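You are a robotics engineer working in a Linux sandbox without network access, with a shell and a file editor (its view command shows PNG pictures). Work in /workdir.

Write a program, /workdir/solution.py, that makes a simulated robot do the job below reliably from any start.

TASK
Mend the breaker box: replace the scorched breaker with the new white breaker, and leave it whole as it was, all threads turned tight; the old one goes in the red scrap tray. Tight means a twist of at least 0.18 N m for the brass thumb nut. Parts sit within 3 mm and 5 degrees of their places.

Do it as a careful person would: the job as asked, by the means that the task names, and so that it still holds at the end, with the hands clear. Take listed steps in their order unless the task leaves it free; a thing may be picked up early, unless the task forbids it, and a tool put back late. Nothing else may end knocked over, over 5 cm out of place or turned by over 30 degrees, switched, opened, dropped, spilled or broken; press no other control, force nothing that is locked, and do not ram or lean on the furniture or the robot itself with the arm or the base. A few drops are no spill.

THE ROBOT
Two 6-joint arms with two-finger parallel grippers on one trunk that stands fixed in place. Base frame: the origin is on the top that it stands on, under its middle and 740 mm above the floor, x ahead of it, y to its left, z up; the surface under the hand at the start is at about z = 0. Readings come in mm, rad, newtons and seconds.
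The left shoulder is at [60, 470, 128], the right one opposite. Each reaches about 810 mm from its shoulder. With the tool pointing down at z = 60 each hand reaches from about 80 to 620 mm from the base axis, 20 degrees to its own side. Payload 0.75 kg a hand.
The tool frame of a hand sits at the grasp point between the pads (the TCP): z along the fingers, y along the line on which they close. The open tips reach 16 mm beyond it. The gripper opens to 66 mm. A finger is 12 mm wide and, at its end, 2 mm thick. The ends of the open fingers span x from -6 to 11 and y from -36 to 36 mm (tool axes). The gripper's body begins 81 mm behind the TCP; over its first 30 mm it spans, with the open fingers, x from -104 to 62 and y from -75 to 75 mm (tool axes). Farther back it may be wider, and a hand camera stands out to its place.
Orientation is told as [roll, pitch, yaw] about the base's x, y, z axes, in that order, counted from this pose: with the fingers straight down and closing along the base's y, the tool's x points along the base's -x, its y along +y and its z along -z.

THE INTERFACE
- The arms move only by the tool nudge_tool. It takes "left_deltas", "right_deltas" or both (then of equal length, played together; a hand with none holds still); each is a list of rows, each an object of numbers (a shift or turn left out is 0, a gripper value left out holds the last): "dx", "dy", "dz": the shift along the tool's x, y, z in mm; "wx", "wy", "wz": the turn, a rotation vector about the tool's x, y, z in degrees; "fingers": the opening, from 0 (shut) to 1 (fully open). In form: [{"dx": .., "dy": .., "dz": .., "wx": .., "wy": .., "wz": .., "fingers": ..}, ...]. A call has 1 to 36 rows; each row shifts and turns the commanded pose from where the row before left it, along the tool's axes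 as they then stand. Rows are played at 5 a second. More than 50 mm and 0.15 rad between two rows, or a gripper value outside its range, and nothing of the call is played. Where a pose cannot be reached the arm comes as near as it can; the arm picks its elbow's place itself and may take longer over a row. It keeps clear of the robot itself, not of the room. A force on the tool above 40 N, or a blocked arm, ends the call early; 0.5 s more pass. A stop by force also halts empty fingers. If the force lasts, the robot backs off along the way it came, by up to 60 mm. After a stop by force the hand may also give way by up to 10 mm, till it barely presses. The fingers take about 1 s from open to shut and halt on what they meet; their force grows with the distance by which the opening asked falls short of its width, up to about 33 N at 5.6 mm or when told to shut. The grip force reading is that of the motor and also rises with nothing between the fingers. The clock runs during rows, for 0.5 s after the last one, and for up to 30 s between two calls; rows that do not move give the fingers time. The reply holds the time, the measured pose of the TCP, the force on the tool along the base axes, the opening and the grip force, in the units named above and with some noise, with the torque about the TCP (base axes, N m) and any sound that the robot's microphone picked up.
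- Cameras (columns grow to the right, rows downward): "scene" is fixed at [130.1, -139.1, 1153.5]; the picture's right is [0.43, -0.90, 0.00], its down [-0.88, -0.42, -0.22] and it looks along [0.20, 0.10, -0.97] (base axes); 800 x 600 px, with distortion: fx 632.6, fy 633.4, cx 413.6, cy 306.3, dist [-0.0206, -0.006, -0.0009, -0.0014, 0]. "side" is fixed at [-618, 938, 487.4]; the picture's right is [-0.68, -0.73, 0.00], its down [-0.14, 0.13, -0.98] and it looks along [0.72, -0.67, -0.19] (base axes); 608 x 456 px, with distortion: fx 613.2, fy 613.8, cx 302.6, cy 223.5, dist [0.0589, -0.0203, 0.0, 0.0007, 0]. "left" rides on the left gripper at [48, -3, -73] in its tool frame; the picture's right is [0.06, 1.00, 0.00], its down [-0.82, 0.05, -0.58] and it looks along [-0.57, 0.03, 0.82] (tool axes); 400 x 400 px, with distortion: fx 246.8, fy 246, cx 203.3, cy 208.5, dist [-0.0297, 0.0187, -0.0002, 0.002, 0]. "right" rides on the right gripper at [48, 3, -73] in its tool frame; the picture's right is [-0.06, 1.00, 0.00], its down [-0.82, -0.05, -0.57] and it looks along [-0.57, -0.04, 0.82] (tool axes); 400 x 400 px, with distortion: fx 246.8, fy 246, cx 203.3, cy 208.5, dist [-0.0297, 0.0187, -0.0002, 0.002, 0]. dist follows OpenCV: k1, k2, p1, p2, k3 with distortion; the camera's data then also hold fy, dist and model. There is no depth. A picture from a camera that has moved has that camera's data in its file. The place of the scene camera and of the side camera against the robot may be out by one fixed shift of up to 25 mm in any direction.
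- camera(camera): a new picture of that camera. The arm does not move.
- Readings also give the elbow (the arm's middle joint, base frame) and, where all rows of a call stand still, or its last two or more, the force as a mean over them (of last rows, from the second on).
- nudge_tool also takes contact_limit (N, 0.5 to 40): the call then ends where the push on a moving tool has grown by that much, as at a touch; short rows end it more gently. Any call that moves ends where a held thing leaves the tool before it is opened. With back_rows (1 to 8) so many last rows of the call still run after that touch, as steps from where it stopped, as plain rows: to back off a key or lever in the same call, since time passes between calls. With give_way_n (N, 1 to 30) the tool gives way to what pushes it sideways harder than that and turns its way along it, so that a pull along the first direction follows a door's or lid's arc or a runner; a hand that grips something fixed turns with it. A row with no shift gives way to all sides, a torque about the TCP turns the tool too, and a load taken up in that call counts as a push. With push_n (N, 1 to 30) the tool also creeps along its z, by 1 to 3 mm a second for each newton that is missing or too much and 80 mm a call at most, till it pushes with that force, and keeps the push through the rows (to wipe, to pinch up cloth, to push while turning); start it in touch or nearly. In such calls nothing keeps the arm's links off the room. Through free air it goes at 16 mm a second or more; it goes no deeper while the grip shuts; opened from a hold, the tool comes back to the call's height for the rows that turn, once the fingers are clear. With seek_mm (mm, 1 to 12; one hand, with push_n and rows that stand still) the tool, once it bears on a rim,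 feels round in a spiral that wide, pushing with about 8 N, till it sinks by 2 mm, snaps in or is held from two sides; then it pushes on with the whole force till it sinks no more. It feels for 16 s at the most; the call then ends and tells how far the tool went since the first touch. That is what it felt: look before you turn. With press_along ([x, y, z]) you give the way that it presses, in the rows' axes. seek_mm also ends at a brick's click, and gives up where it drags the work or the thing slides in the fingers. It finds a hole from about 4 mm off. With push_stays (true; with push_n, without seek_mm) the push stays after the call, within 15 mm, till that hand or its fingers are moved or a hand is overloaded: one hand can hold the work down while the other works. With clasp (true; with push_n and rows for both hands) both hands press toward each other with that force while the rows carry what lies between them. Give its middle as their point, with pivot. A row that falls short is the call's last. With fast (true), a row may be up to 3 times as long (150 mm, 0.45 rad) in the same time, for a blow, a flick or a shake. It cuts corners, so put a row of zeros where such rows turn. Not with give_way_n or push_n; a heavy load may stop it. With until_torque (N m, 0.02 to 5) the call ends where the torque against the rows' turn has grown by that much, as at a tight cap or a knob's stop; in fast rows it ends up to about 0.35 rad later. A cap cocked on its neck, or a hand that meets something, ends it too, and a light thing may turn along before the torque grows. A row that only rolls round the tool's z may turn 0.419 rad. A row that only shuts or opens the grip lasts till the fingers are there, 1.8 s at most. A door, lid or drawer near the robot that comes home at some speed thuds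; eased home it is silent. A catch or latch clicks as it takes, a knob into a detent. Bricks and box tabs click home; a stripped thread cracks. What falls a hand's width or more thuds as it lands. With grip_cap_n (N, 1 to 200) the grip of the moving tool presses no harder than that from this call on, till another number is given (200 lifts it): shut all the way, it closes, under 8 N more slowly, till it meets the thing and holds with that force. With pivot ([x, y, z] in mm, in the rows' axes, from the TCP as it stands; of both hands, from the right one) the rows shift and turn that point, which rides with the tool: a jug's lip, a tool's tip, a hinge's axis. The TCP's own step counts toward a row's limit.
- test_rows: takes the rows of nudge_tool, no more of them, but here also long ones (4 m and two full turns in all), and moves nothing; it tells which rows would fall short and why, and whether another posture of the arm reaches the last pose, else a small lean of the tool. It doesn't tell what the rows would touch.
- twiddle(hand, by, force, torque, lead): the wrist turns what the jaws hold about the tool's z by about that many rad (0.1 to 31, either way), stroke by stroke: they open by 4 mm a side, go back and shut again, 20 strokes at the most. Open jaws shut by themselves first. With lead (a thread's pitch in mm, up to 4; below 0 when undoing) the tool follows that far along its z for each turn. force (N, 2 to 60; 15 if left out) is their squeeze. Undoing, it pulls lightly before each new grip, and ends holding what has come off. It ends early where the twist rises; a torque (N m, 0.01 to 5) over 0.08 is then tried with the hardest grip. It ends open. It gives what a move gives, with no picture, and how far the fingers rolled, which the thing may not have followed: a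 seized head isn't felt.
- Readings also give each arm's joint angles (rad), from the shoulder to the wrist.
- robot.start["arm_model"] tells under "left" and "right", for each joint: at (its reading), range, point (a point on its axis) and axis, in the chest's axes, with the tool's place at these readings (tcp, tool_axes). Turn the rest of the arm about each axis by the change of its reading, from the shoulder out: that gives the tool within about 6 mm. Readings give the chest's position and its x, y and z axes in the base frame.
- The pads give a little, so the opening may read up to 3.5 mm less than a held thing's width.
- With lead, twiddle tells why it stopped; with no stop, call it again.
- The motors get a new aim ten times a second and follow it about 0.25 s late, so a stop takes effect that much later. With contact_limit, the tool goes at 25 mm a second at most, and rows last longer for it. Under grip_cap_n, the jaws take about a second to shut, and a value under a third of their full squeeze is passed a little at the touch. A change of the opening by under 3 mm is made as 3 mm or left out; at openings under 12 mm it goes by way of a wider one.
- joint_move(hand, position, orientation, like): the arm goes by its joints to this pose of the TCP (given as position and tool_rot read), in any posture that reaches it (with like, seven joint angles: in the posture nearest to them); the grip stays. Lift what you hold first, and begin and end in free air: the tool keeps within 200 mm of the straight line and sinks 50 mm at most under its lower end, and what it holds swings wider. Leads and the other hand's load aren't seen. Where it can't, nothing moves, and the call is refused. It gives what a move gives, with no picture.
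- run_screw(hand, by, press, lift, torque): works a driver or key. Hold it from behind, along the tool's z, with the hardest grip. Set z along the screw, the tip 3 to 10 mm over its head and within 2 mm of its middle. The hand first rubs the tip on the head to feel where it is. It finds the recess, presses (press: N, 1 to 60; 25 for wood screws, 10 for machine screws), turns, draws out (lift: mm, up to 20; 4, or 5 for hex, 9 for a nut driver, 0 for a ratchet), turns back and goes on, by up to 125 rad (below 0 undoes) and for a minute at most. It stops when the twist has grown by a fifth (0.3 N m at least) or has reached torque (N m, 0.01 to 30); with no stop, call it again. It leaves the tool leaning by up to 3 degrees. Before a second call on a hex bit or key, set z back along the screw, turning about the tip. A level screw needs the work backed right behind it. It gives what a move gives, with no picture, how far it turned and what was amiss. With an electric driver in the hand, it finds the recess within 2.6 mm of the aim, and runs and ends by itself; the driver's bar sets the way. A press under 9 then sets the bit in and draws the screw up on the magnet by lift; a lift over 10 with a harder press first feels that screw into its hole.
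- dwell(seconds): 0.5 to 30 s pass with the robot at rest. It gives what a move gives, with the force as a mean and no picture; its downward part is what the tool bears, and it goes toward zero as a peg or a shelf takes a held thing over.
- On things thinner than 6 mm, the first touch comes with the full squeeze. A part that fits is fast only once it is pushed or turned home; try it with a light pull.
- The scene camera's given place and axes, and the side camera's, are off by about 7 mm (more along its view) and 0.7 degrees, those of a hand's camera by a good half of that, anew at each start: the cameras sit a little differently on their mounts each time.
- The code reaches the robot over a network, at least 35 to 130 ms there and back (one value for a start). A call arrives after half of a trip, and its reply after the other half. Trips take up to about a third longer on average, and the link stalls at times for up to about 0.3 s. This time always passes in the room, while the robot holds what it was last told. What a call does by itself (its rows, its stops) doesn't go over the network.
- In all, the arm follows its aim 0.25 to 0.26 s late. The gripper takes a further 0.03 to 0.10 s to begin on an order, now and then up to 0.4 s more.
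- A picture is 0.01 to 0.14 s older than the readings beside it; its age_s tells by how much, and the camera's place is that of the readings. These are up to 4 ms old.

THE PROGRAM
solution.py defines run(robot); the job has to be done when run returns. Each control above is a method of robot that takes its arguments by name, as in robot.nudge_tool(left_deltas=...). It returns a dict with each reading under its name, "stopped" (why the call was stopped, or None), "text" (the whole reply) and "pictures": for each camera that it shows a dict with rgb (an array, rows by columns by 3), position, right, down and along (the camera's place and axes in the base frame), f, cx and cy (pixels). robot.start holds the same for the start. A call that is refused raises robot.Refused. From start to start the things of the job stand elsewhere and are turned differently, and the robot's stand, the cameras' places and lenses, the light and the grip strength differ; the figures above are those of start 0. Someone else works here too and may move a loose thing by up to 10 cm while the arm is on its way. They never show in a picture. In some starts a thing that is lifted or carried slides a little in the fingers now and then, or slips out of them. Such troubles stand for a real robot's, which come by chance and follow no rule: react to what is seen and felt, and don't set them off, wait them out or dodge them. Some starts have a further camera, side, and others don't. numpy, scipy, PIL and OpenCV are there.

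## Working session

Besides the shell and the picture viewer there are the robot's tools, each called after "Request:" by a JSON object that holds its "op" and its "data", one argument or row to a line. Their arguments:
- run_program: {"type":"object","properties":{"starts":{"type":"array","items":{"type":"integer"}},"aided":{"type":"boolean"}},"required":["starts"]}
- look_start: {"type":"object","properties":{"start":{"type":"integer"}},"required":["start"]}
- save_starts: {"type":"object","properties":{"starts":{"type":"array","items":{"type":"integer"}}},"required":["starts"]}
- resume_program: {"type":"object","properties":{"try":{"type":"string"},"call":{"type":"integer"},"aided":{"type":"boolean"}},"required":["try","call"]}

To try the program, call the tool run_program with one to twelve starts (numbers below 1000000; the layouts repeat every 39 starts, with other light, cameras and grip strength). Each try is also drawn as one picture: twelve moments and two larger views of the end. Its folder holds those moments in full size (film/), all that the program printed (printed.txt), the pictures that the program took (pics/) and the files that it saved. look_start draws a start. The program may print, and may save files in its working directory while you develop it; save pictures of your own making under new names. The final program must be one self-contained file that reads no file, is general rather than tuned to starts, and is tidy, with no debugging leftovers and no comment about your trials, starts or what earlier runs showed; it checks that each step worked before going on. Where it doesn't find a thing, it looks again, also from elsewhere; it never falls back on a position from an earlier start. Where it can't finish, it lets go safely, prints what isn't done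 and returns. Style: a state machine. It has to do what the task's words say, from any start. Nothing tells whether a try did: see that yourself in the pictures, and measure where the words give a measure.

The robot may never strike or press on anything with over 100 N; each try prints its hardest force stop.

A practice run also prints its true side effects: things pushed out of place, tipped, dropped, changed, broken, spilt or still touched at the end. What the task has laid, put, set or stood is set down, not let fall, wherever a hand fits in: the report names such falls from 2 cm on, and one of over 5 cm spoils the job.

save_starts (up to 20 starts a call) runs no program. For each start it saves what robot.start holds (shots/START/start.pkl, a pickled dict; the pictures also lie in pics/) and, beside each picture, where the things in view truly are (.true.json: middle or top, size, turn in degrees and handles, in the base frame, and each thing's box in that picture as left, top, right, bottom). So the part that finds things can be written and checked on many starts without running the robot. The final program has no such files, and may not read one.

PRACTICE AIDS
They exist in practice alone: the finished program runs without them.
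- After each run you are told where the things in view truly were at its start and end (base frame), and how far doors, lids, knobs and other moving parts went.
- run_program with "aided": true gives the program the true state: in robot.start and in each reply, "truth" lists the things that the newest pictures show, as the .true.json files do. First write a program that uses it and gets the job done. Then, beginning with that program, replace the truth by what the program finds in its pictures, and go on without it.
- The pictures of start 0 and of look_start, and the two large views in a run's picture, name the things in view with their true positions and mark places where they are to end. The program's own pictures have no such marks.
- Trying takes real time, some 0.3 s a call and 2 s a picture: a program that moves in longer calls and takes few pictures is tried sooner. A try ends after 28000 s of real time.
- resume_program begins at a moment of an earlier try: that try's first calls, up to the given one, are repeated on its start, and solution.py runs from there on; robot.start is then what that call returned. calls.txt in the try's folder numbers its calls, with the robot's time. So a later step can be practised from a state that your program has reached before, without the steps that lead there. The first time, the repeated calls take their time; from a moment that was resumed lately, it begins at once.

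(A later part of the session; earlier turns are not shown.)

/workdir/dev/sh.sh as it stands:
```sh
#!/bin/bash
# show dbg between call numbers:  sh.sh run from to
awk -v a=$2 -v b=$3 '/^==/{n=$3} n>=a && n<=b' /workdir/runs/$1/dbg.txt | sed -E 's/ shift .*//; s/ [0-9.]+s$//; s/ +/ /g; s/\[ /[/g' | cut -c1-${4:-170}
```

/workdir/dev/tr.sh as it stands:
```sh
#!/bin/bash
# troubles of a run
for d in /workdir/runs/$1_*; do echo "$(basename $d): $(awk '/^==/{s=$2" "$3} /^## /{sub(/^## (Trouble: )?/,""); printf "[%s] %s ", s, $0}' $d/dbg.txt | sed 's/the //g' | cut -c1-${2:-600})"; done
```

Request:
{"op": "run_program", "data": {
  "starts": [24,25,26,27,28,29,30,31,32,34,36,37],
  "aided": true
}}

```text
start 24: the program ran to its end; ended at 1133 s after 839 calls; force stops 0; side effects: none; picture: runs/023_start24/film.png
truly, at the start (base frame, mm): grey breaker cover middle [318.0, -45.0, 67.0], turned -90.0 degrees; grey main switch middle [318.0, -9.0, 57.0], turned -90.0 degrees; new white breaker middle [472.0, -223.0, 49.0], turned 13.0 degrees; cream lighting breaker middle [318.0, -81.0, 57.0], turned -90.0 degrees; orange busbar middle [349.0, -45.0, 70.0], turned -90.0 degrees; brass thumb nut middle [318.0, 36.0, 81.0], turned -90.0 degrees; brass thumb nut middle [318.0, -126.0, 81.0], turned -90.0 degrees; scorched breaker middle [318.0, -45.0, 57.0], turned -90.0 degrees; red scrap tray inside top [428.0, -365.0, 16.0], turned -90.0 degrees; wooden breaker case middle [318.0, -45.0, 51.0], turned -90.0 degrees; teal kit board middle [358.0, -45.0, 19.0], turned -90.0 degrees; red scrap tray middle [428.0, -365.0, 30.0], turned -90.0 degrees; fuse board leaflet middle [636.0, 120.0, 133.0], turned -90.0 degrees; breaker box leaflet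 middle [636.0, -320.0, 133.0], turned -90.0 degrees
truly, at the end (base frame, mm): grey breaker cover middle [318.0, -43.0, 67.0], turned -90.0 degrees; grey main switch middle [317.0, -8.0, 57.0], turned -90.0 degrees; new white breaker middle [317.0, -44.0, 57.0], turned -90.0 degrees; cream lighting breaker middle [318.0, -80.0, 57.0], turned -90.0 degrees; orange busbar middle [349.0, -43.0, 70.0], turned -90.0 degrees; brass thumb nut middle [317.0, 37.0, 81.0], turned -44.0 degrees; brass thumb nut middle [318.0, -125.0, 81.0], turned 9.0 degrees; scorched breaker middle [427.0, -365.0, 53.0], turned -90.0 degrees; green t-shirt middle [276.0, 507.0, 29.0], its own corners (two of the hem, then the upper outer ends) [[191.0, 506.0, 6.0], [274.0, 474.0, 18.0], [254.0, 607.0, 5.0], [261.0, 433.0, 5.0]], the middle of its top edge [343.0, 594.0, 7.0], 19% lying open; blue wash tub middle [404.0, 510.0, 25.0], turned -90.0 degrees; red scrap tray middle [428.0, -364.0, 30.0], turned -90.0 degrees; breaker box leaflet middle [636.0, -320.0, 133.0], turned -90.0 degrees; stock carton middle [100.0, -770.0, 440.0], turned -180.0 degrees; 6 A stock carton lid middle [100.0, -763.0, 472.0], turned to -0.0 degrees (shut 0.0, open 170.0)
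truly, parts that move: 6 A stock carton lid turns from 0 (shut) to 170 (open) degrees: -0 at the start, -0 to -0 on the way, -0 at the end
The breaker box is mended. [troubles 0]

start 25: the program ran to its end; ended at 1112 s after 824 calls; force stops 14, the hardest at 40 N; side effects: breaker case was pushed out of place; picture: runs/023_start25/film.png
truly, at the start (base frame, mm): grey breaker cover middle [318.0, -45.0, 67.0], turned -90.0 degrees; grey main switch middle [318.0, -9.0, 57.0], turned -90.0 degrees; new white breaker middle [328.0, -218.0, 49.0], turned -102.0 degrees; cream lighting breaker middle [318.0, -81.0, 57.0], turned -90.0 degrees; orange busbar middle [349.0, -45.0, 70.0], turned -90.0 degrees; brass thumb nut middle [318.0, 36.0, 81.0], turned -90.0 degrees; brass thumb nut middle [318.0, -126.0, 81.0], turned -90.0 degrees; scorched breaker middle [318.0, -45.0, 57.0], turned -90.0 degrees; red scrap tray inside top [428.0, -365.0, 16.0], turned -90.0 degrees; wooden breaker case middle [318.0, -45.0, 51.0], turned -90.0 degrees; teal kit board middle [358.0, -45.0, 19.0], turned -90.0 degrees; red scrap tray middle [428.0, -365.0, 30.0], turned -90.0 degrees; breaker box leaflet middle [636.0, -320.0, 133.0], turned -90.0 degrees; fuse board leaflet middle [636.0, 120.0, 133.0], turned -90.0 degrees
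truly, at the end (base frame, mm): grey breaker cover middle [110.0, -187.0, 24.0], turned -90.0 degrees; grey main switch middle [436.0, -59.0, 63.0], turned -91.0 degrees; new white breaker middle [435.0, -95.0, 63.0], turned -91.0 degrees; cream lighting breaker middle [435.0, -131.0, 63.0], turned -91.0 degrees; orange busbar middle [468.0, -95.0, 74.0], turned -90.0 degrees; brass thumb nut middle [323.0, 120.0, 20.0], turned 27.0 degrees; brass thumb nut middle [323.0, -289.0, 20.0], turned 9.0 degrees; scorched breaker middle [431.0, -367.0, 53.0], turned -90.0 degrees; red scrap tray inside top [428.0, -365.0, 16.0], turned -90.0 degrees; green t-shirt middle [277.0, 507.0, 29.0], its own corners (two of the hem, then the upper outer ends) [[191.0, 506.0, 6.0], [275.0, 474.0, 18.0], [254.0, 606.0, 5.0], [261.0, 433.0, 5.0]], the middle of its top edge [343.0, 594.0, 7.0], 19% lying open; blue wash tub middle [404.0, 510.0, 25.0], turned -90.0 degrees; grey t-shirt middle [497.0, 507.0, 29.0], its own corners (two of the hem, then the upper outer ends) [[411.0, 506.0, 6.0], [495.0, 474.0, 18.0], [474.0, 606.0, 5.0], [481.0, 433.0, 5.0]], the middle of its top edge [563.0, 594.0, 7.0], 19% lying open; red scrap tray middle [428.0, -365.0, 30.0], turned -90.0 degrees; stock carton middle [100.0, -770.0, 440.0], turned -180.0 degrees; 6 A stock carton lid middle [100.0, -763.0, 472.0], turned to -0.0 degrees (shut 0.0, open 170.0); breaker box leaflet middle [636.0, -320.0, 133.0], turned -90.0 degrees
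truly, parts that move: 6 A stock carton lid turns from 0 (shut) to 170 (open) degrees: -0 at the start, -0 to -0 on the way, -0 at the end
Not done: the left thumb nut, the right thumb nut, the cover, the busbar. [troubles 24]

start 26: the program ran to its end; ended at 1012 s after 685 calls; force stops 13, the hardest at 40 N; side effects: breaker case was pushed out of place; picture: runs/023_start26/film.png
truly, at the start (base frame, mm): grey breaker cover middle [318.0, -45.0, 67.0], turned -90.0 degrees; grey main switch middle [318.0, -9.0, 57.0], turned -90.0 degrees; new white breaker middle [443.0, -34.0, 49.0], turned 1.0 degrees; cream lighting breaker middle [318.0, -81.0, 57.0], turned -90.0 degrees; orange busbar middle [349.0, -45.0, 70.0], turned -90.0 degrees; brass thumb nut middle [318.0, 36.0, 81.0], turned -90.0 degrees; brass thumb nut middle [318.0, -126.0, 81.0], turned -90.0 degrees; scorched breaker middle [318.0, -45.0, 57.0], turned -90.0 degrees; red scrap tray inside top [371.0, -294.0, 16.0], turned -79.0 degrees; wooden breaker case middle [318.0, -45.0, 51.0], turned -90.0 degrees; teal kit board middle [358.0, -45.0, 19.0], turned -90.0 degrees; red scrap tray middle [371.0, -294.0, 30.0], turned -79.0 degrees; fuse board leaflet middle [636.0, 120.0, 133.0], turned -90.0 degrees; breaker box leaflet middle [636.0, -320.0, 133.0], turned -90.0 degrees
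truly, at the end (base frame, mm): grey breaker cover middle [111.0, -191.0, 24.0], turned -91.0 degrees; grey main switch middle [378.0, -52.0, 67.0], turned -91.0 degrees; new white breaker middle [377.0, -88.0, 67.0], turned -91.0 degrees; cream lighting breaker middle [376.0, -124.0, 67.0], turned -91.0 degrees; orange busbar middle [408.0, -89.0, 80.0], turned -91.0 degrees; brass thumb nut middle [315.0, 114.0, 20.0], turned -18.0 degrees; brass thumb nut middle [258.0, -209.0, 20.0], turned 2.0 degrees; scorched breaker middle [371.0, -296.0, 53.0], turned -90.0 degrees; red scrap tray inside top [371.0, -294.0, 16.0], turned -79.0 degrees; blue wash tub middle [404.0, 510.0, 25.0], turned -90.0 degrees; red scrap tray middle [371.0, -294.0, 30.0], turned -79.0 degrees; breaker box leaflet middle [636.0, -320.0, 133.0], turned -90.0 degrees; wooden breaker case middle [377.0, -88.0, 61.0], turned -91.0 degrees
Not done: the left thumb nut, the right thumb nut, the cover, the busbar. [troubles 24]

start 27: the program ran to its end; ended at 1225 s after 863 calls; force stops 0; side effects: none; picture: runs/023_start27/film.png
truly, at the start (base frame, mm): grey breaker cover middle [318.0, -45.0, 67.0], turned -90.0 degrees; grey main switch middle [318.0, -9.0, 57.0], turned -90.0 degrees; new white breaker middle [267.0, -205.0, 49.0], turned 115.0 degrees; cream lighting breaker middle [318.0, -81.0, 57.0], turned -90.0 degrees; orange busbar middle [349.0, -45.0, 70.0], turned -90.0 degrees; brass thumb nut middle [318.0, 36.0, 81.0], turned -90.0 degrees; brass thumb nut middle [318.0, -126.0, 81.0], turned -90.0 degrees; scorched breaker middle [318.0, -45.0, 57.0], turned -90.0 degrees; red scrap tray inside top [422.0, -263.0, 16.0], turned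 -166.0 degrees; blue wash tub middle [404.0, 510.0, 25.0], turned -90.0 degrees; grey t-shirt middle [497.0, 507.0, 29.0], its own corners (two of the hem, then the upper outer ends) [[411.0, 506.0, 6.0], [495.0, 474.0, 18.0], [474.0, 606.0, 5.0], [481.0, 433.0, 5.0]], the middle of its top edge [563.0, 594.0, 7.0], 19% lying open; green t-shirt middle [277.0, 507.0, 29.0], its own corners (two of the hem, then the upper outer ends) [[191.0, 506.0, 6.0], [275.0, 474.0, 18.0], [254.0, 606.0, 5.0], [261.0, 433.0, 5.0]], the middle of its top edge [343.0, 594.0, 7.0], 19% lying open; red scrap tray middle [422.0, -263.0, 30.0], turned -166.0 degrees; wooden breaker case middle [318.0, -45.0, 51.0], turned -90.0 degrees; teal kit board middle [358.0, -45.0, 19.0], turned -90.0 degrees; breaker box leaflet middle [636.0, -320.0, 133.0], turned -90.0 degrees
truly, at the end (base frame, mm): grey breaker cover middle [317.0, -45.0, 67.0], turned -90.0 degrees; grey main switch middle [317.0, -9.0, 57.0], turned -90.0 degrees; new white breaker middle [317.0, -45.0, 57.0], turned -90.0 degrees; cream lighting breaker middle [317.0, -81.0, 57.0], turned -90.0 degrees; orange busbar middle [348.0, -45.0, 70.0], turned -89.0 degrees; brass thumb nut middle [317.0, 36.0, 81.0], turned -62.0 degrees; brass thumb nut middle [317.0, -126.0, 81.0], turned -14.0 degrees; scorched breaker middle [423.0, -264.0, 53.0], turned -90.0 degrees; red scrap tray inside top [422.0, -263.0, 16.0], turned -166.0 degrees; green t-shirt middle [277.0, 507.0, 29.0], its own corners (two of the hem, then the upper outer ends) [[191.0, 506.0, 6.0], [275.0, 474.0, 18.0], [254.0, 606.0, 5.0], [261.0, 433.0, 5.0]], the middle of its top edge [343.0, 594.0, 7.0], 19% lying open; blue wash tub middle [404.0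, 510.0, 25.0], turned -90.0 degrees; grey t-shirt middle [497.0, 507.0, 29.0], its own corners (two of the hem, then the upper outer ends) [[411.0, 506.0, 6.0], [495.0, 474.0, 18.0], [474.0, 606.0, 5.0], [481.0, 433.0, 5.0]], the middle of its top edge [563.0, 594.0, 7.0], 19% lying open; red scrap tray middle [422.0, -263.0, 30.0], turned -166.0 degrees; breaker box leaflet middle [636.0, -320.0, 133.0], turned -90.0 degrees; stock carton middle [100.0, -770.0, 440.0], turned -180.0 degrees; 6 A stock carton lid middle [100.0, -763.0, 472.0], turned to -0.0 degrees (shut 0.0, open 170.0)
truly, parts that move: 6 A stock carton lid turns from 0 (shut) to 170 (open) degrees: -0 at the start, -0 to -0 on the way, -0 at the end
The breaker box is mended. [troubles 1]

start 28: the program ran to its end; ended at 1179 s after 843 calls; force stops 0; side effects: none; picture: runs/023_start28/film.png
truly, at the start (base frame, mm): grey breaker cover middle [318.0, -45.0, 67.0], turned -90.0 degrees; grey main switch middle [318.0, -9.0, 57.0], turned -90.0 degrees; new white breaker middle [277.0, -220.0, 49.0], turned 159.0 degrees; cream lighting breaker middle [318.0, -81.0, 57.0], turned -90.0 degrees; orange busbar middle [349.0, -45.0, 70.0], turned -90.0 degrees; brass thumb nut middle [318.0, 36.0, 81.0], turned -90.0 degrees; brass thumb nut middle [318.0, -126.0, 81.0], turned -90.0 degrees; scorched breaker middle [318.0, -45.0, 57.0], turned -90.0 degrees; red scrap tray inside top [428.0, -365.0, 16.0], turned -90.0 degrees; grey t-shirt middle [496.0, 507.0, 29.0], its own corners (two of the hem, then the upper outer ends) [[411.0, 506.0, 6.0], [494.0, 474.0, 18.0], [474.0, 607.0, 5.0], [481.0, 433.0, 5.0]], the middle of its top edge [563.0, 594.0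, 7.0], 19% lying open; blue wash tub middle [404.0, 510.0, 25.0], turned -90.0 degrees; green t-shirt middle [276.0, 507.0, 29.0], its own corners (two of the hem, then the upper outer ends) [[191.0, 506.0, 6.0], [274.0, 474.0, 18.0], [254.0, 607.0, 5.0], [261.0, 433.0, 5.0]], the middle of its top edge [343.0, 594.0, 7.0], 19% lying open; red scrap tray middle [428.0, -365.0, 30.0], turned -90.0 degrees; wooden breaker case middle [318.0, -45.0, 51.0], turned -90.0 degrees; teal kit board middle [358.0, -45.0, 19.0], turned -90.0 degrees; breaker box leaflet middle [636.0, -320.0, 133.0], turned -90.0 degrees
truly, at the end (base frame, mm): grey breaker cover middle [318.0, -43.0, 67.0], turned -90.0 degrees; grey main switch middle [317.0, -8.0, 57.0], turned -90.0 degrees; new white breaker middle [318.0, -44.0, 57.0], turned -90.0 degrees; cream lighting breaker middle [318.0, -80.0, 57.0], turned -90.0 degrees; orange busbar middle [349.0, -44.0, 70.0], turned -90.0 degrees; brass thumb nut middle [317.0, 37.0, 81.0], turned -30.0 degrees; brass thumb nut middle [318.0, -125.0, 81.0], turned -5.0 degrees; scorched breaker middle [428.0, -367.0, 53.0], turned -90.0 degrees; blue wash tub middle [404.0, 510.0, 25.0], turned -90.0 degrees; red scrap tray middle [428.0, -365.0, 30.0], turned -90.0 degrees; grey t-shirt middle [496.0, 507.0, 29.0], its own corners (two of the hem, then the upper outer ends) [[411.0, 506.0, 6.0], [494.0, 474.0, 18.0], [474.0, 607.0, 5.0], [481.0, 433.0, 5.0]], the middle of its top edge [563.0, 594.0, 7.0], 19% lying open; breaker box leaflet middle [636.0, -320.0, 133.0], turned -90.0 degrees; stock carton middle [100.0, -770.0, 440.0], turned -180.0 degrees
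The breaker box is mended. [troubles 1]

start 29: the program ran to its end; ended at 484 s after 273 calls; force stops 0; side effects: none; picture: runs/023_start29/film.png
truly, at the start (base frame, mm): grey breaker cover middle [318.0, -45.0, 67.0], turned -90.0 degrees; grey main switch middle [318.0, -9.0, 57.0], turned -90.0 degrees; new white breaker middle [454.0, -68.0, 49.0], turned 65.0 degrees; cream lighting breaker middle [318.0, -81.0, 57.0], turned -90.0 degrees; orange busbar middle [349.0, -45.0, 70.0], turned -90.0 degrees; brass thumb nut middle [318.0, 36.0, 81.0], turned -90.0 degrees; brass thumb nut middle [318.0, -126.0, 81.0], turned -90.0 degrees; scorched breaker middle [318.0, -45.0, 57.0], turned -90.0 degrees; red scrap tray inside top [309.0, -251.0, 16.0], turned -17.0 degrees; red scrap tray middle [309.0, -251.0, 30.0], turned -17.0 degrees; wooden breaker case middle [318.0, -45.0, 51.0], turned -90.0 degrees; teal kit board middle [358.0, -45.0, 19.0], turned -90.0 degrees; breaker box leaflet middle [636.0, -320.0, 133.0], turned -90.0 degrees; fuse board leaflet middle [636.0, 120.0, 133.0], turned -90.0 degrees
truly, at the end (base frame, mm): grey breaker cover middle [110.0, -194.0, 24.0], turned -89.0 degrees; grey main switch middle [317.0, -9.0, 57.0], turned -90.0 degrees; new white breaker middle [454.0, -68.0, 49.0], turned 65.0 degrees; cream lighting breaker middle [317.0, -81.0, 57.0], turned -90.0 degrees; orange busbar middle [348.0, -45.0, 71.0], turned -90.0 degrees; brass thumb nut middle [320.0, 112.0, 20.0], turned 26.0 degrees; brass thumb nut middle [438.0, -196.0, 20.0], turned 16.0 degrees; scorched breaker middle [317.0, -45.0, 57.0], turned -90.0 degrees; red scrap tray inside top [309.0, -251.0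, 16.0], turned -17.0 degrees; red scrap tray middle [309.0, -251.0, 30.0], turned -17.0 degrees; breaker box leaflet middle [636.0, -320.0, 133.0], turned -90.0 degrees
Not done: the left thumb nut, the right thumb nut, the cover, the busbar, the scorched breaker, the new breaker. [troubles 24]

start 30: the program ran to its end; ended at 1126 s after 798 calls; force stops 0; side effects: none; picture: runs/023_start30/film.png
truly, at the start (base frame, mm): grey breaker cover middle [318.0, -45.0, 67.0], turned -90.0 degrees; grey main switch middle [318.0, -9.0, 57.0], turned -90.0 degrees; new white breaker middle [443.0, -154.0, 49.0], turned 24.0 degrees; cream lighting breaker middle [318.0, -81.0, 57.0], turned -90.0 degrees; orange busbar middle [349.0, -45.0, 70.0], turned -90.0 degrees; brass thumb nut middle [318.0, 36.0, 81.0], turned -90.0 degrees; brass thumb nut middle [318.0, -126.0, 81.0], turned -90.0 degrees; scorched breaker middle [318.0, -45.0, 57.0], turned -90.0 degrees; red scrap tray inside top [428.0, -365.0, 16.0], turned -90.0 degrees; wooden breaker case middle [318.0, -45.0, 51.0], turned -90.0 degrees; red scrap tray middle [428.0, -365.0, 30.0], turned -90.0 degrees; teal kit board middle [358.0, -45.0, 19.0], turned -90.0 degrees; breaker box leaflet middle [636.0, -320.0, 133.0], turned -90.0 degrees; fuse board leaflet middle [636.0, 120.0, 133.0], turned -90.0 degrees
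truly, at the end (base frame, mm): grey breaker cover middle [317.0, -43.0, 67.0], turned -90.0 degrees; grey main switch middle [317.0, -8.0, 57.0], turned -90.0 degrees; new white breaker middle [317.0, -44.0, 57.0], turned -90.0 degrees; cream lighting breaker middle [317.0, -80.0, 57.0], turned -90.0 degrees; orange busbar middle [348.0, -44.0, 70.0], turned -90.0 degrees; brass thumb nut middle [317.0, 37.0, 81.0], turned -85.0 degrees; brass thumb nut middle [317.0, -125.0, 81.0], turned -47.0 degrees; scorched breaker middle [429.0, -365.0, 53.0], turned -90.0 degrees; red scrap tray inside top [428.0, -365.0, 16.0], turned -90.0 degrees; green t-shirt middle [276.0, 507.0, 29.0], its own corners (two of the hem, then the upper outer ends) [[191.0, 506.0, 6.0], [274.0, 474.0, 18.0], [254.0, 607.0, 5.0], [261.0, 433.0, 5.0]], the middle of its top edge [343.0, 594.0, 7.0], 19% lying open; red scrap tray middle [428.0, -365.0, 30.0], turned -90.0 degrees; blue wash tub middle [404.0, 510.0, 25.0], turned -90.0 degrees; grey t-shirt middle [496.0, 507.0, 29.0], its own corners (two of the hem, then the upper outer ends) [[411.0, 506.0, 6.0], [494.0, 474.0, 18.0], [474.0, 607.0, 5.0], [481.0, 433.0, 5.0]], the middle of its top edge [563.0, 594.0, 7.0], 19% lying open; breaker box leaflet middle [636.0, -320.0, 133.0], turned -90.0 degrees; stock carton middle [100.0, -770.0, 440.0], turned -180.0 degrees
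The breaker box is mended. [troubles 0]

start 31: the program ran to its end; ended at 1165 s after 856 calls; force stops 0; side effects: none; picture: runs/023_start31/film.png
truly, at the start (base frame, mm): grey breaker cover middle [318.0, -45.0, 67.0], turned -90.0 degrees; grey main switch middle [318.0, -9.0, 57.0], turned -90.0 degrees; new white breaker middle [384.0, -231.0, 49.0], turned -35.0 degrees; cream lighting breaker middle [318.0, -81.0, 57.0], turned -90.0 degrees; orange busbar middle [349.0, -45.0, 70.0], turned -90.0 degrees; brass thumb nut middle [318.0, 36.0, 81.0], turned -90.0 degrees; brass thumb nut middle [318.0, -126.0, 81.0], turned -90.0 degrees; scorched breaker middle [318.0, -45.0, 57.0], turned -90.0 degrees; red scrap tray inside top [428.0, -365.0, 16.0], turned -90.0 degrees; red scrap tray middle [428.0, -365.0, 30.0], turned -90.0 degrees; wooden breaker case middle [318.0, -45.0, 51.0], turned -90.0 degrees; teal kit board middle [358.0, -45.0, 19.0], turned -90.0 degrees; breaker box leaflet middle [636.0, -320.0, 133.0], turned -90.0 degrees; fuse board leaflet middle [636.0, 120.0, 133.0], turned -90.0 degrees
truly, at the end (base frame, mm): grey breaker cover middle [318.0, -43.0, 67.0], turned -90.0 degrees; grey main switch middle [317.0, -8.0, 57.0], turned -90.0 degrees; new white breaker middle [318.0, -44.0, 57.0], turned -90.0 degrees; cream lighting breaker middle [318.0, -80.0, 57.0], turned -90.0 degrees; orange busbar middle [349.0, -44.0, 70.0], turned -89.0 degrees; brass thumb nut middle [317.0, 37.0, 81.0], turned -62.0 degrees; brass thumb nut middle [318.0, -125.0, 81.0], turned 0.0 degrees; scorched breaker middle [425.0, -364.0, 53.0], turned -90.0 degrees; red scrap tray inside top [428.0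, -365.0, 16.0], turned -90.0 degrees; blue wash tub middle [404.0, 510.0, 25.0], turned -90.0 degrees; red scrap tray middle [428.0, -365.0, 30.0], turned -90.0 degrees; grey t-shirt middle [496.0, 507.0, 29.0], its own corners (two of the hem, then the upper outer ends) [[411.0, 506.0, 6.0], [494.0, 474.0, 18.0], [474.0, 607.0, 5.0], [481.0, 433.0, 5.0]], the middle of its top edge [563.0, 594.0, 7.0], 19% lying open; breaker box leaflet middle [636.0, -320.0, 133.0], turned -90.0 degrees; stock carton middle [100.0, -770.0, 440.0], turned -180.0 degrees; 6 A stock carton lid middle [100.0, -763.0, 472.0], turned to -0.0 degrees (shut 0.0, open 170.0)
truly, parts that move: 6 A stock carton lid turns from 0 (shut) to 170 (open) degrees: -0 at the start, -0 to -0 on the way, -0 at the end
The breaker box is mended. [troubles 1]

start 32: the program ran to its end; ended at 814 s after 494 calls; force stops 10, the hardest at 40 N; side effects: breaker case was pushed out of place; picture: runs/023_start32/film.png
truly, at the start (base frame, mm): grey breaker cover middle [318.0, -45.0, 67.0], turned -90.0 degrees; grey main switch middle [318.0, -9.0, 57.0], turned -90.0 degrees; new white breaker middle [428.0, -126.0, 49.0], turned -167.0 degrees; cream lighting breaker middle [318.0, -81.0, 57.0], turned -90.0 degrees; orange busbar middle [349.0, -45.0, 70.0], turned -90.0 degrees; brass thumb nut middle [318.0, 36.0, 81.0], turned -90.0 degrees; brass thumb nut middle [318.0, -126.0, 81.0], turned -90.0 degrees; scorched breaker middle [318.0, -45.0, 57.0], turned -90.0 degrees; red scrap tray inside top [428.0, -365.0, 16.0], turned -90.0 degrees; wooden breaker case middle [318.0, -45.0, 51.0], turned -90.0 degrees; red scrap tray middle [428.0, -365.0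, 30.0], turned -90.0 degrees; teal kit board middle [358.0, -45.0, 19.0], turned -90.0 degrees; breaker box leaflet middle [636.0, -320.0, 133.0], turned -90.0 degrees; fuse board leaflet middle [636.0, 120.0, 133.0], turned -90.0 degrees
truly, at the end (base frame, mm): grey breaker cover middle [103.0, -193.0, 24.0], turned -89.0 degrees; grey main switch middle [420.0, -13.0, 65.0], turned -91.0 degrees; new white breaker middle [419.0, -49.0, 65.0], turned -91.0 degrees; cream lighting breaker middle [418.0, -85.0, 65.0], turned -91.0 degrees; orange busbar middle [451.0, -49.0, 74.0], turned -91.0 degrees; brass thumb nut middle [315.0, 117.0, 20.0], turned 22.0 degrees; brass thumb nut middle [315.0, -204.0, 20.0], turned 15.0 degrees; scorched breaker middle [426.0, -368.0, 53.0], turned -90.0 degrees; red scrap tray inside top [428.0, -365.0, 16.0], turned -90.0 degrees; green t-shirt middle [276.0, 507.0, 29.0], its own corners (two of the hem, then the upper outer ends) [[191.0, 506.0, 6.0], [274.0, 474.0, 18.0], [254.0, 607.0, 5.0], [261.0, 433.0, 5.0]], the middle of its top edge [343.0, 594.0, 7.0], 19% lying open; blue wash tub middle [404.0, 510.0, 25.0], turned -90.0 degrees; red scrap tray middle [428.0, -365.0, 30.0], turned -90.0 degrees; grey t-shirt middle [496.0, 507.0, 29.0], its own corners (two of the hem, then the upper outer ends) [[411.0, 506.0, 6.0], [494.0, 474.0, 18.0], [474.0, 607.0, 5.0], [481.0, 433.0, 5.0]], the middle of its top edge [563.0, 594.0, 7.0], 19% lying open; stock carton middle [100.0, -770.0, 440.0], turned -180.0 degrees; breaker box leaflet middle [636.0, -320.0, 133.0], turned -90.0 degrees
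Not done: the left thumb nut, the right thumb nut, the cover, the busbar. [troubles 24]

start 34: the program ran to its end; ended at 1151 s after 802 calls; force stops 0; side effects: none; picture: runs/023_start34/film.png
truly, at the start (base frame, mm): grey breaker cover middle [318.0, -45.0, 67.0], turned -90.0 degrees; grey main switch middle [318.0, -9.0, 57.0], turned -90.0 degrees; new white breaker middle [407.0, -213.0, 49.0], turned 37.0 degrees; cream lighting breaker middle [318.0, -81.0, 57.0], turned -90.0 degrees; orange busbar middle [349.0, -45.0, 70.0], turned -90.0 degrees; brass thumb nut middle [318.0, 36.0, 81.0], turned -90.0 degrees; brass thumb nut middle [318.0, -126.0, 81.0], turned -90.0 degrees; scorched breaker middle [318.0, -45.0, 57.0], turned -90.0 degrees; red scrap tray inside top [428.0, -365.0, 16.0], turned -90.0 degrees; wooden breaker case middle [318.0, -45.0, 51.0], turned -90.0 degrees; teal kit board middle [358.0, -45.0, 19.0], turned -90.0 degrees; red scrap tray middle [428.0, -365.0, 30.0], turned -90.0 degrees; breaker box leaflet middle [636.0, -320.0, 133.0], turned -90.0 degrees; fuse board leaflet middle [636.0, 120.0, 133.0], turned -90.0 degrees
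truly, at the end (base frame, mm): grey breaker cover middle [318.0, -44.0, 67.0], turned -90.0 degrees; grey main switch middle [317.0, -8.0, 57.0], turned -89.0 degrees; new white breaker middle [317.0, -44.0, 57.0], turned -90.0 degrees; cream lighting breaker middle [318.0, -80.0, 57.0], turned -89.0 degrees; orange busbar middle [349.0, -44.0, 70.0], turned -89.0 degrees; brass thumb nut middle [316.0, 37.0, 81.0], turned -70.0 degrees; brass thumb nut middle [318.0, -125.0, 81.0], turned -1.0 degrees; scorched breaker middle [429.0, -365.0, 53.0], turned -91.0 degrees; red scrap tray inside top [428.0, -365.0, 16.0], turned -90.0 degrees; green t-shirt middle [276.0, 507.0, 29.0], its own corners (two of the hem, then the upper outer ends) [[191.0, 506.0, 6.0], [274.0, 474.0, 18.0], [254.0, 607.0, 5.0], [261.0, 433.0, 5.0]], the middle of its top edge [343.0, 594.0, 7.0], 19% lying open; red scrap tray middle [428.0, -365.0, 30.0], turned -90.0 degrees; blue wash tub middle [404.0, 510.0, 25.0], turned -90.0 degrees; grey t-shirt middle [496.0, 507.0, 29.0], its own corners (two of the hem, then the upper outer ends) [[411.0, 506.0, 6.0], [494.0, 474.0, 18.0], [474.0, 607.0, 5.0], [481.0, 433.0, 5.0]], the middle of its top edge [563.0, 594.0, 7.0], 19% lying open; breaker box leaflet middle [636.0, -320.0, 133.0], turned -90.0 degrees
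The breaker box is mended. [troubles 0]

start 36: the program ran to its end; ended at 2013 s after 954 calls; force stops 0; side effects: none; picture: runs/023_start36/film.png
truly, at the start (base frame, mm): grey breaker cover middle [318.0, -45.0, 67.0], turned -90.0 degrees; grey main switch middle [318.0, -9.0, 57.0], turned -90.0 degrees; new white breaker middle [290.0, -239.0, 49.0], turned 145.0 degrees; cream lighting breaker middle [318.0, -81.0, 57.0], turned -90.0 degrees; orange busbar middle [349.0, -45.0, 70.0], turned -90.0 degrees; brass thumb nut middle [318.0, 36.0, 81.0], turned -90.0 degrees; brass thumb nut middle [318.0, -126.0, 81.0], turned -90.0 degrees; scorched breaker middle [318.0, -45.0, 57.0], turned -90.0 degrees; red scrap tray inside top [428.0, -365.0, 16.0], turned -90.0 degrees; grey t-shirt middle [496.0, 507.0, 29.0], its own corners (two of the hem, then the upper outer ends) [[411.0, 506.0, 6.0], [494.0, 474.0, 18.0], [474.0, 607.0, 5.0], [481.0, 433.0, 5.0]], the middle of its top edge [563.0, 594.0, 7.0], 19% lying open; blue wash tub middle [404.0, 510.0, 25.0], turned -90.0 degrees; green t-shirt middle [276.0, 507.0, 29.0], its own corners (two of the hem, then the upper outer ends) [[191.0, 506.0, 6.0], [274.0, 474.0, 18.0], [254.0, 607.0, 5.0], [261.0, 433.0, 5.0]], the middle of its top edge [343.0, 594.0, 7.0], 19% lying open; red scrap tray middle [428.0, -365.0, 30.0], turned -90.0 degrees; breaker box leaflet middle [636.0, -320.0, 133.0], turned -90.0 degrees
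truly, at the end (base frame, mm): grey breaker cover middle [318.0, -44.0, 67.0], turned -90.0 degrees; grey main switch middle [318.0, -8.0, 57.0], turned -90.0 degrees; new white breaker middle [290.0, -239.0, 49.0], turned 145.0 degrees; cream lighting breaker middle [318.0, -80.0, 57.0], turned -90.0 degrees; orange busbar middle [349.0, -44.0, 70.0], turned -90.0 degrees; brass thumb nut middle [320.0, 118.0, 20.0], turned 27.0 degrees; brass thumb nut middle [286.0, -327.0, 24.0], turned 148.0 degrees; scorched breaker middle [318.0, -44.0, 57.0], turned -90.0 degrees; red scrap tray inside top [428.0, -365.0, 16.0], turned -90.0 degrees; green t-shirt middle [276.0, 507.0, 29.0], its own corners (two of the hem, then the upper outer ends) [[191.0, 506.0, 6.0], [274.0, 474.0, 18.0], [254.0, 607.0, 5.0], [261.0, 433.0, 5.0]], the middle of its top edge [343.0, 594.0, 7.0], 19% lying open; blue wash tub middle [404.0, 510.0, 25.0], turned -90.0 degrees; red scrap tray middle [428.0, -365.0, 30.0], turned -90.0 degrees; grey t-shirt middle [496.0, 507.0, 29.0], its own corners (two of the hem, then the upper outer ends) [[411.0, 506.0, 6.0], [494.0, 474.0, 18.0], [474.0, 607.0, 5.0], [481.0, 433.0, 5.0]], the middle of its top edge [563.0, 594.0, 7.0], 19% lying open; breaker box leaflet middle [636.0, -320.0, 133.0], turned -90.0 degrees; stock carton middle [100.0, -770.0, 440.0], turned -180.0 degrees; 6 A stock carton lid middle [100.0, -763.0, 472.0], turned to -0.0 degrees (shut 0.0, open 170.0)
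truly, parts that move: 6 A stock carton lid turns from 0 (shut) to 170 (open) degrees: -0 at the start, -0 to -0 on the way, -0 at the end
Not done: the left thumb nut, the right thumb nut, the cover, the busbar, the scorched breaker, the new breaker. [troubles 24]

start 37: the program ran to its end; ended at 1528 s after 1021 calls; force stops 0; side effects: none; picture: runs/023_start37/film.png
truly, at the start (base frame, mm): grey breaker cover middle [318.0, -45.0, 67.0], turned -90.0 degrees; grey main switch middle [318.0, -9.0, 57.0], turned -90.0 degrees; new white breaker middle [355.0, -226.0, 49.0], turned -177.0 degrees; cream lighting breaker middle [318.0, -81.0, 57.0], turned -90.0 degrees; orange busbar middle [349.0, -45.0, 70.0], turned -90.0 degrees; brass thumb nut middle [318.0, 36.0, 81.0], turned -90.0 degrees; brass thumb nut middle [318.0, -126.0, 81.0], turned -90.0 degrees; scorched breaker middle [318.0, -45.0, 57.0], turned -90.0 degrees; red scrap tray inside top [428.0, -365.0, 16.0], turned -90.0 degrees; wooden breaker case middle [318.0, -45.0, 51.0], turned -90.0 degrees; teal kit board middle [358.0, -45.0, 19.0], turned -90.0 degrees; red scrap tray middle [428.0, -365.0, 30.0], turned -90.0 degrees; breaker box leaflet middle [636.0, -320.0, 133.0], turned -90.0 degrees; fuse board leaflet middle [636.0, 120.0, 133.0], turned -90.0 degrees
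truly, at the end (base frame, mm): grey breaker cover middle [317.0, -45.0, 67.0], turned -90.0 degrees; grey main switch middle [318.0, -8.0, 57.0], turned -90.0 degrees; new white breaker middle [317.0, -44.0, 57.0], turned -90.0 degrees; cream lighting breaker middle [318.0, -80.0, 57.0], turned -90.0 degrees; orange busbar middle [349.0, -44.0, 70.0], turned -89.0 degrees; brass thumb nut middle [317.0, 37.0, 81.0], turned -40.0 degrees; brass thumb nut middle [318.0, -125.0, 81.0], turned -68.0 degrees; scorched breaker middle [429.0, -367.0, 53.0], turned -91.0 degrees; red scrap tray inside top [428.0, -365.0, 16.0], turned -90.0 degrees; green t-shirt middle [276.0, 507.0, 29.0], its own corners (two of the hem, then the upper outer ends) [[191.0, 506.0, 6.0], [274.0, 474.0, 18.0], [254.0, 607.0, 5.0], [261.0, 433.0, 5.0]], the middle of its top edge [343.0, 594.0, 7.0], 19% lying open; blue wash tub middle [404.0, 510.0, 25.0], turned -90.0 degrees; red scrap tray middle [428.0, -365.0, 30.0], turned -90.0 degrees; grey t-shirt middle [496.0, 507.0, 29.0], its own corners (two of the hem, then the upper outer ends) [[411.0, 506.0, 6.0], [494.0, 474.0, 18.0], [474.0, 607.0, 5.0], [481.0, 433.0, 5.0]], the middle of its top edge [563.0, 594.0, 7.0], 19% lying open; breaker box leaflet middle [636.0, -320.0, 133.0], turned -90.0 degrees; stock carton middle [100.0, -770.0, 440.0], turned -180.0 degrees; 6 A stock carton lid middle [100.0, -763.0, 472.0], turned to -0.0 degrees (shut 0.0, open 170.0)
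truly, parts that move: 6 A stock carton lid turns from 0 (shut) to 170 (open) degrees: -0 at the start, -0 to -0 on the way, -0 at the end
The breaker box is mended. [troubles 6]
```

```bash
cd /workdir; for f in job hand parts vis; do cp dev/$f.py dev/old/${f}_023.py; done; dev/tr.sh 023 700
```

```text
023_start24: [report: 839] The breaker box is mended. 
023_start25: [press_home:busbar 424] busbar is not home. [take:busbar 436] busbar is not where it was. [press_home:busbar 503] busbar is not where it was. [press_home:busbar 552] busbar is not where it was. [press_home:busbar 617] busbar is not where it was. [press_home:busbar 670] busbar is not where it was. [press_home:busbar 734] busbar is not where it was. [insert:busbar 770] box is not seen clearly. [park:busbar 778] there is no room for busbar. [insert:busbar 779] right hand was stopped: stopped in row 3 (right hand): force on tool passed its limit at 40 N (readings are from after stop); commanded pose is now measured one. [park:busbar 784] there is no room for busbar. [insert:busbar 785] box is no
023_start26: [insert:busbar 393] busbar does not go into its place. [press_home:busbar 452] busbar is not where it was. [press_home:busbar 513] busbar is not where it was. [press_home:busbar 592] busbar is not where it was. [insert:busbar 629] box is not seen clearly. [park:busbar 636] there is no room for busbar. [insert:busbar 637] right hand was stopped: stopped in row 4 (right hand): force on tool passed its limit at 40 N (readings are from after stop); commanded pose is now measured one. [park:busbar 643] there is no room for busbar. [insert:busbar 644] right hand was stopped: stopped in row 1 (right hand): force on tool passed its limit at 40 N (readings are from after stop); commanded pose is now 
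023_start27: [park:cover 216] right hand was stopped: stopped in row 1 (right hand): held thing left tool; commanded pose is now measured one. [report: 863] The breaker box is mended. 
023_start28: [insert:cover 409] cover does not go into its place. [report: 843] The breaker box is mended. 
023_start29: [park:busbar 244] there is no room for busbar. [park:busbar 245] there is no room for busbar. [park:busbar 246] there is no room for busbar. [park:busbar 247] there is no room for busbar. [park:busbar 248] there is no room for busbar. [park:busbar 249] there is no room for busbar. [park:busbar 250] there is no room for busbar. [park:busbar 251] there is no room for busbar. [park:busbar 252] there is no room for busbar. [park:busbar 253] there is no room for busbar. [park:busbar 254] there is no room for busbar. [park:busbar 255] there is no room for busbar. [park:busbar 256] there is no room for busbar. [park:busbar 257] there is no room for busbar. [park:busbar 258] there is no room for bus
023_start30: [report: 798] The breaker box is mended. 
023_start31: [press_home:busbar 383] busbar is not home. [report: 856] The breaker box is mended. 
023_start32: [press_home:busbar 406] busbar is not home. [insert:busbar 434] right hand cannot reach its goal. [park:busbar 438] there is no room for busbar. [insert:busbar 439] right hand was stopped: stopped in row 1 (right hand): force on tool passed its limit at 40 N (readings are from after stop); commanded pose is now measured one. [park:busbar 441] there is no room for busbar. [insert:busbar 442] right hand was stopped: stopped in row 1 (right hand): force on tool passed its limit at 40 N (readings are from after stop); commanded pose is now measured one. [park:busbar 447] there is no room for busbar. [insert:busbar 448] right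 hand was stopped: stopped in row 1 (right hand): force on tool passed i
023_start34: [report: 802] The breaker box is mended. 
023_start36: [park:right 195] right hand was stopped: stopped in row 1 (right hand): held thing left tool; commanded pose is now measured one. [lift:right 277] right hand was stopped: stopped in row 7 (right hand): held thing left tool; commanded pose is now measured one. [take:right 317] right thumb nut is not where it was. [search:right 325] left hand was stopped: left hand out of reach, approached as far as arm can. [search:right 340] right thumb nut was not found. [search:right 387] right thumb nut was not found. [search:right 431] right thumb nut was not found. [search:right 475] right thumb nut was not found. [search:right 522] right thumb nut was not found. [search:right 569] right hand was stoppe
023_start37: [take:left 659] left thumb nut is not where it was. [park:left 689] left thumb nut is not where it was. [take:left 710] left thumb nut is not where it was. [take:left 754] left thumb nut is not where it was. [take:left 771] left thumb nut is not where it was. [take:left 787] left thumb nut is not where it was. [report: 1021] The breaker box is mended. 
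```

```bash
cd /workdir; dev/sh.sh 023_start32 370 445 200; dev/sh.sh 023_start25 395 445 200
```

```text
== take:busbar 371 t 632.0
 grip right lean 0 True open 53.0 tilt 6 yaw 1
 375 box 0.63 521 [-0.5 -0.4 -0.6 0.2 -0.6 -0. ]
 375 busbar 0.87 78 [0. -0.1 0.2 -0.4 0.6 -0.1] tilt 7
 377 box 0.62 219 [-0.1 0.3 0.1 0.2 -0.2 0. ]
 377 busbar 0.90 83 [-0.4 0.1 0.6 0.4 0. 0.1] tilt 7
 379 box 0.71 102 [1.3 -1.2 0.1 -0.8 -2. -1.2]
 379 busbar 0.99 73 [0.5 0.1 0.1 -0.1 0.4 -0.1] tilt 7
== lift:busbar 380 t 647.1
 382 busbar 0.79 50 [-0. 0. -0.7 -0. -0. 0. ]
 382 busbar 1.00 63 [0.2 -0. 0.4 0.1 -0.2 -0.2] tilt 7
 382 box 0.53 151 [-0.2 -0.2 0.4 -0.1 -0.5 -0.1]
 true [([186.0, -2.0, 35.0], -89.0, 5)]
== insert:busbar 382 t 649.2
 385 busbar 0.67 42 [0. 0. 0.2 -0. -0. -0. ]
 385 busbar 0.67 42 [0.3 0. 0. 0. -1.5 -0.3] tilt 1
 385 box 0.92 746 [1.2 0.5 0.2 -0.2 1.7 0.1]
 387 busbar 0.56 35 [-0. -0. 0. 0. -0. 0.]
 387 busbar 0.57 36 [-0.2 0.1 2.7 0.1 -4.1 -0.4] tilt 4
 387 box 0.86 438 [0.4 0.2 -0.8 -0.1 -0.4 -0.1]
 391 busbar 0.81 51 [-0. 0. -0.1 -0. -0. -0. ]
 391 busbar 0.78 50 [0.3 0.1 0.4 0.1 -1.7 -0.3] tilt 2
 391 box 0.88 480 [-0.1 -0.1 0.3 -0. 0.3 0.1]
 settle 8 [-0.3 -0.2 -0.4 1.2 -0.6 -0.1]
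 400 busbar 0.73 46 [-0. -0. -0. 0. -0. -0.]
 400 busbar 0.69 44 [0.2 0.2 0.5 0.2 -2. -0.2] tilt 2
 400 box 0.87 393 [0.2 0.2 -0.2 -0. -0. -0.1]
 404 busbar 0.63 17 [0. -0. 0.4 0. 0. -0. ]
 404 busbar 0.76 48 [0.2 0.2 1.8 0.2 -3.9 -0.1] tilt 4
 404 box 0.89 380 [-0.4 -0.2 0.3 0. 0.1 0.1]
 sink True 2 [0.1 0.4 13.3 0.2 -0.3 0. ] [-0.5 -0.7 3.4 0.4 -0.5 0.1] [10.1 13.1 0.7]
 true [([348.0, -45.0, 74.0], -90.0, 2)]
== press_home:busbar 406 t 680.0
 push 10 d [0.8 0.7 -2.9] F [3.1 6.5 13.3] at [0.8 0.6 0.4 1.4 -1.4 0.1]
 push 16 d [0. 0.1 -0.3] F [3.1 4.9 18.1] at [1.2 1.1 0.1 2.1 -2. 0.1]
 ! 409 {'heard': 'snap'}
 push 23 d [-0.4 -0.1 -1.5] F [-2.5 -1.2 26.8] at [0.9 1.2 -1.4 2.5 -2.3 0.2]
 push 1 d [0.3 0.1 -0.1] F [-4.1 -5.6 5.2] at [0.9 0.9 -1.5 1.7 -1.8 0.2]
 416 box 0.91 619 [-0.1 -0.2 0.6 0.1 -0. -0.1]
 416 busbar 0.84 42 [-0.7 -0.7 2.3 -1.3 -0. -0.4] tilt 1
## Trouble: the busbar is not home.
 true [([349.0, -44.0, 70.0], -89.0, 0)]
== recover:busbar 416 t 696.5
 true [([349.0, -44.0, 70.0], -89.0, 0)]
== take:busbar 418 t 699.9
 grip right lean 0 True open 53.0 tilt 0 yaw 0
 422 box 0.87 332 [0.2 -0. -0.6 -0. 0. -0. ]
 424 box 0.85 487 [0. 0.2 0.1 -0. 0. -0. ]
 430 box 0.81 334 [0.1 0.5 -0.1 0.1 0.1 0. ]
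== lift:busbar 431 t 712.1
 434 busbar 0.13 9 [0. -0. 3.9 0. -0. -0. ]
 434 busbar 0.46 45 [6.9 0. -1.1 -0.1 -18.8 0.5] tilt 18
 434 box 0.25 155 [-2.1 -1.2 -1.9 -1. 0.7 -0.9]
 true [([348.0, -45.0, 96.0], -89.0, 16)]
== insert:busbar 434 t 715.6
 437 busbar 0.27 29 [-4.4 -0.3 23.7 -0. 0. 0. ]
 437 busbar 0.78 47 [8. -1.4 -0.7 -0.8 -13.3 0.6] tilt 15
 437 box 0.13 67 [-1.4 0.2 3.3 0.8 0.9 0.7]
## Trouble: the right hand cannot reach its goal.
 true [([359.0, -46.0, 130.0], -91.0, 27)]
== recover:busbar 437 t 722.0
 true [([360.0, -46.0, 127.0], -91.0, 33)]
== park:busbar 438 t 726.1
## Trouble: there is no room for the busbar.
 true [([360.0, -46.0, 127.0], -91.0, 33)]
== recover:busbar 438 t 726.1
 true [([360.0, -46.0, 124.0], -91.0, 33)]
== insert:busbar 439 t 727.6
 ! 440 {'stopped': 'stopped in row 1 (right hand): the force on the tool passed its limit at 40 N (the readings are from after the stop); the commanded pose is now the measured one', 'stopped in row 1
## Trouble: the right hand was stopped: stopped in row 1 (right hand): the force on the tool passed its limit at 40 N (the readings are from after the stop); the commanded pose is now the measured one
 true [([360.0, -46.0, 115.0], -91.0, 32)]
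== recover:busbar 440 t 728.8
 true [([361.0, -46.0, 115.0], -91.0, 32)]
== park:busbar 441 t 730.2
## Trouble: there is no room for the busbar.
 true [([361.0, -46.0, 115.0], -91.0, 32)]
== recover:busbar 441 t 730.2
 true [([361.0, -46.0, 115.0], -91.0, 32)]
== insert:busbar 442 t 731.7
 ! 446 {'stopped': 'stopped in row 1 (right hand): the force on the tool passed its limit at 40 N (the readings are from after the stop); the commanded pose is now the measured one', 'stopped in row 1
## Trouble: the right hand was stopped: stopped in row 1 (right hand): the force on the tool passed its limit at 40 N (the readings are from after the stop); the commanded pose is now the measured one
 true [([363.0, -47.0, 116.0], -91.0, 33)]
== press_home:busbar 424 t 605.8
 push 10 d [1.3 1. -2.9] F [-3.2 -6. 10. ] at [0.6 0.4 0.4 0.5 -0.5 0.1]
 push 16 d [0.1 0.1 -0.2] F [-1.4 -4. 19.2] at [0.8 0.7 0.2 0.8 -0.6 0.1]
 ! 427 {'heard': 'snap'}
 push 23 d [-0.3 -0.4 -1.3] F [-4.1 -5.8 25.5] at [0.5 0.3 -1.1 0.9 -0.7 0.1]
 push 1 d [0. 0. 0.] F [-9.1 -12.6 3.8] at [0.4 0.1 -1.1 0.5 -0.5 -0. ]
 434 box 0.93 604 [-0.1 -0.3 0.5 -0.1 -0.1 -0.1]
 434 busbar 0.60 54 [6. 0.4 2.6 0.1 -2.4 0. ] tilt 2
## Trouble: the busbar is not home.
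 true [([349.0, -46.0, 70.0], -90.0, 0)]
== recover:busbar 434 t 621.2
 true [([349.0, -46.0, 70.0], -90.0, 0)]
== take:busbar 436 t 624.3
 grip right lean 0 True open 53.0 tilt 2 yaw -0
 440 box 0.83 600 [0. 0.4 -0.5 -0.1 0. -0.1]
 440 busbar 0.48 44 [-0.4 -1.8 0.4 0.1 1.1 -0.8] tilt 1
 442 box 0.75 406 [0.2 0. 1.1 0.1 0.2 0.1]
 442 busbar 0.26 23 [0. 2.2 -1.3 0.1 -3. -3.4] tilt 4
## Trouble: the busbar is not where it was.
== recover:busbar 442 t 629.6
 true [([349.0, -46.0, 70.0], -90.0, 0)]
== search:busbar 445 t 634.7
 448 box 0.73 419 [0.2 -0.4 -0.2 0.4 -0.4 -0.1]
 448 busbar 0.83 90 [-0.5 -0.1 1.5 -0.4 0.3 -0.9]
 448 detect busbar 0.83 90 (array([347.3, -46. , 71.1]), -1, 0) [([349.0, -46.0, 70.0], -90.0, 0)]
 451 box 0.72 400 [-0.2 0.4 -0.5 0. 0.2 0.1]
 451 busbar 0.88 57 [-0.5 -0.1 0.8 0.2 0.7 -0.3]
 451 detect busbar 0.88 57 (array([347.4, -46.1, 70.4]), 0, 1) [([349.0, -46.0, 70.0], -90.0, 0)]
 true [([349.0, -46.0, 70.0], -90.0, 0)]
```

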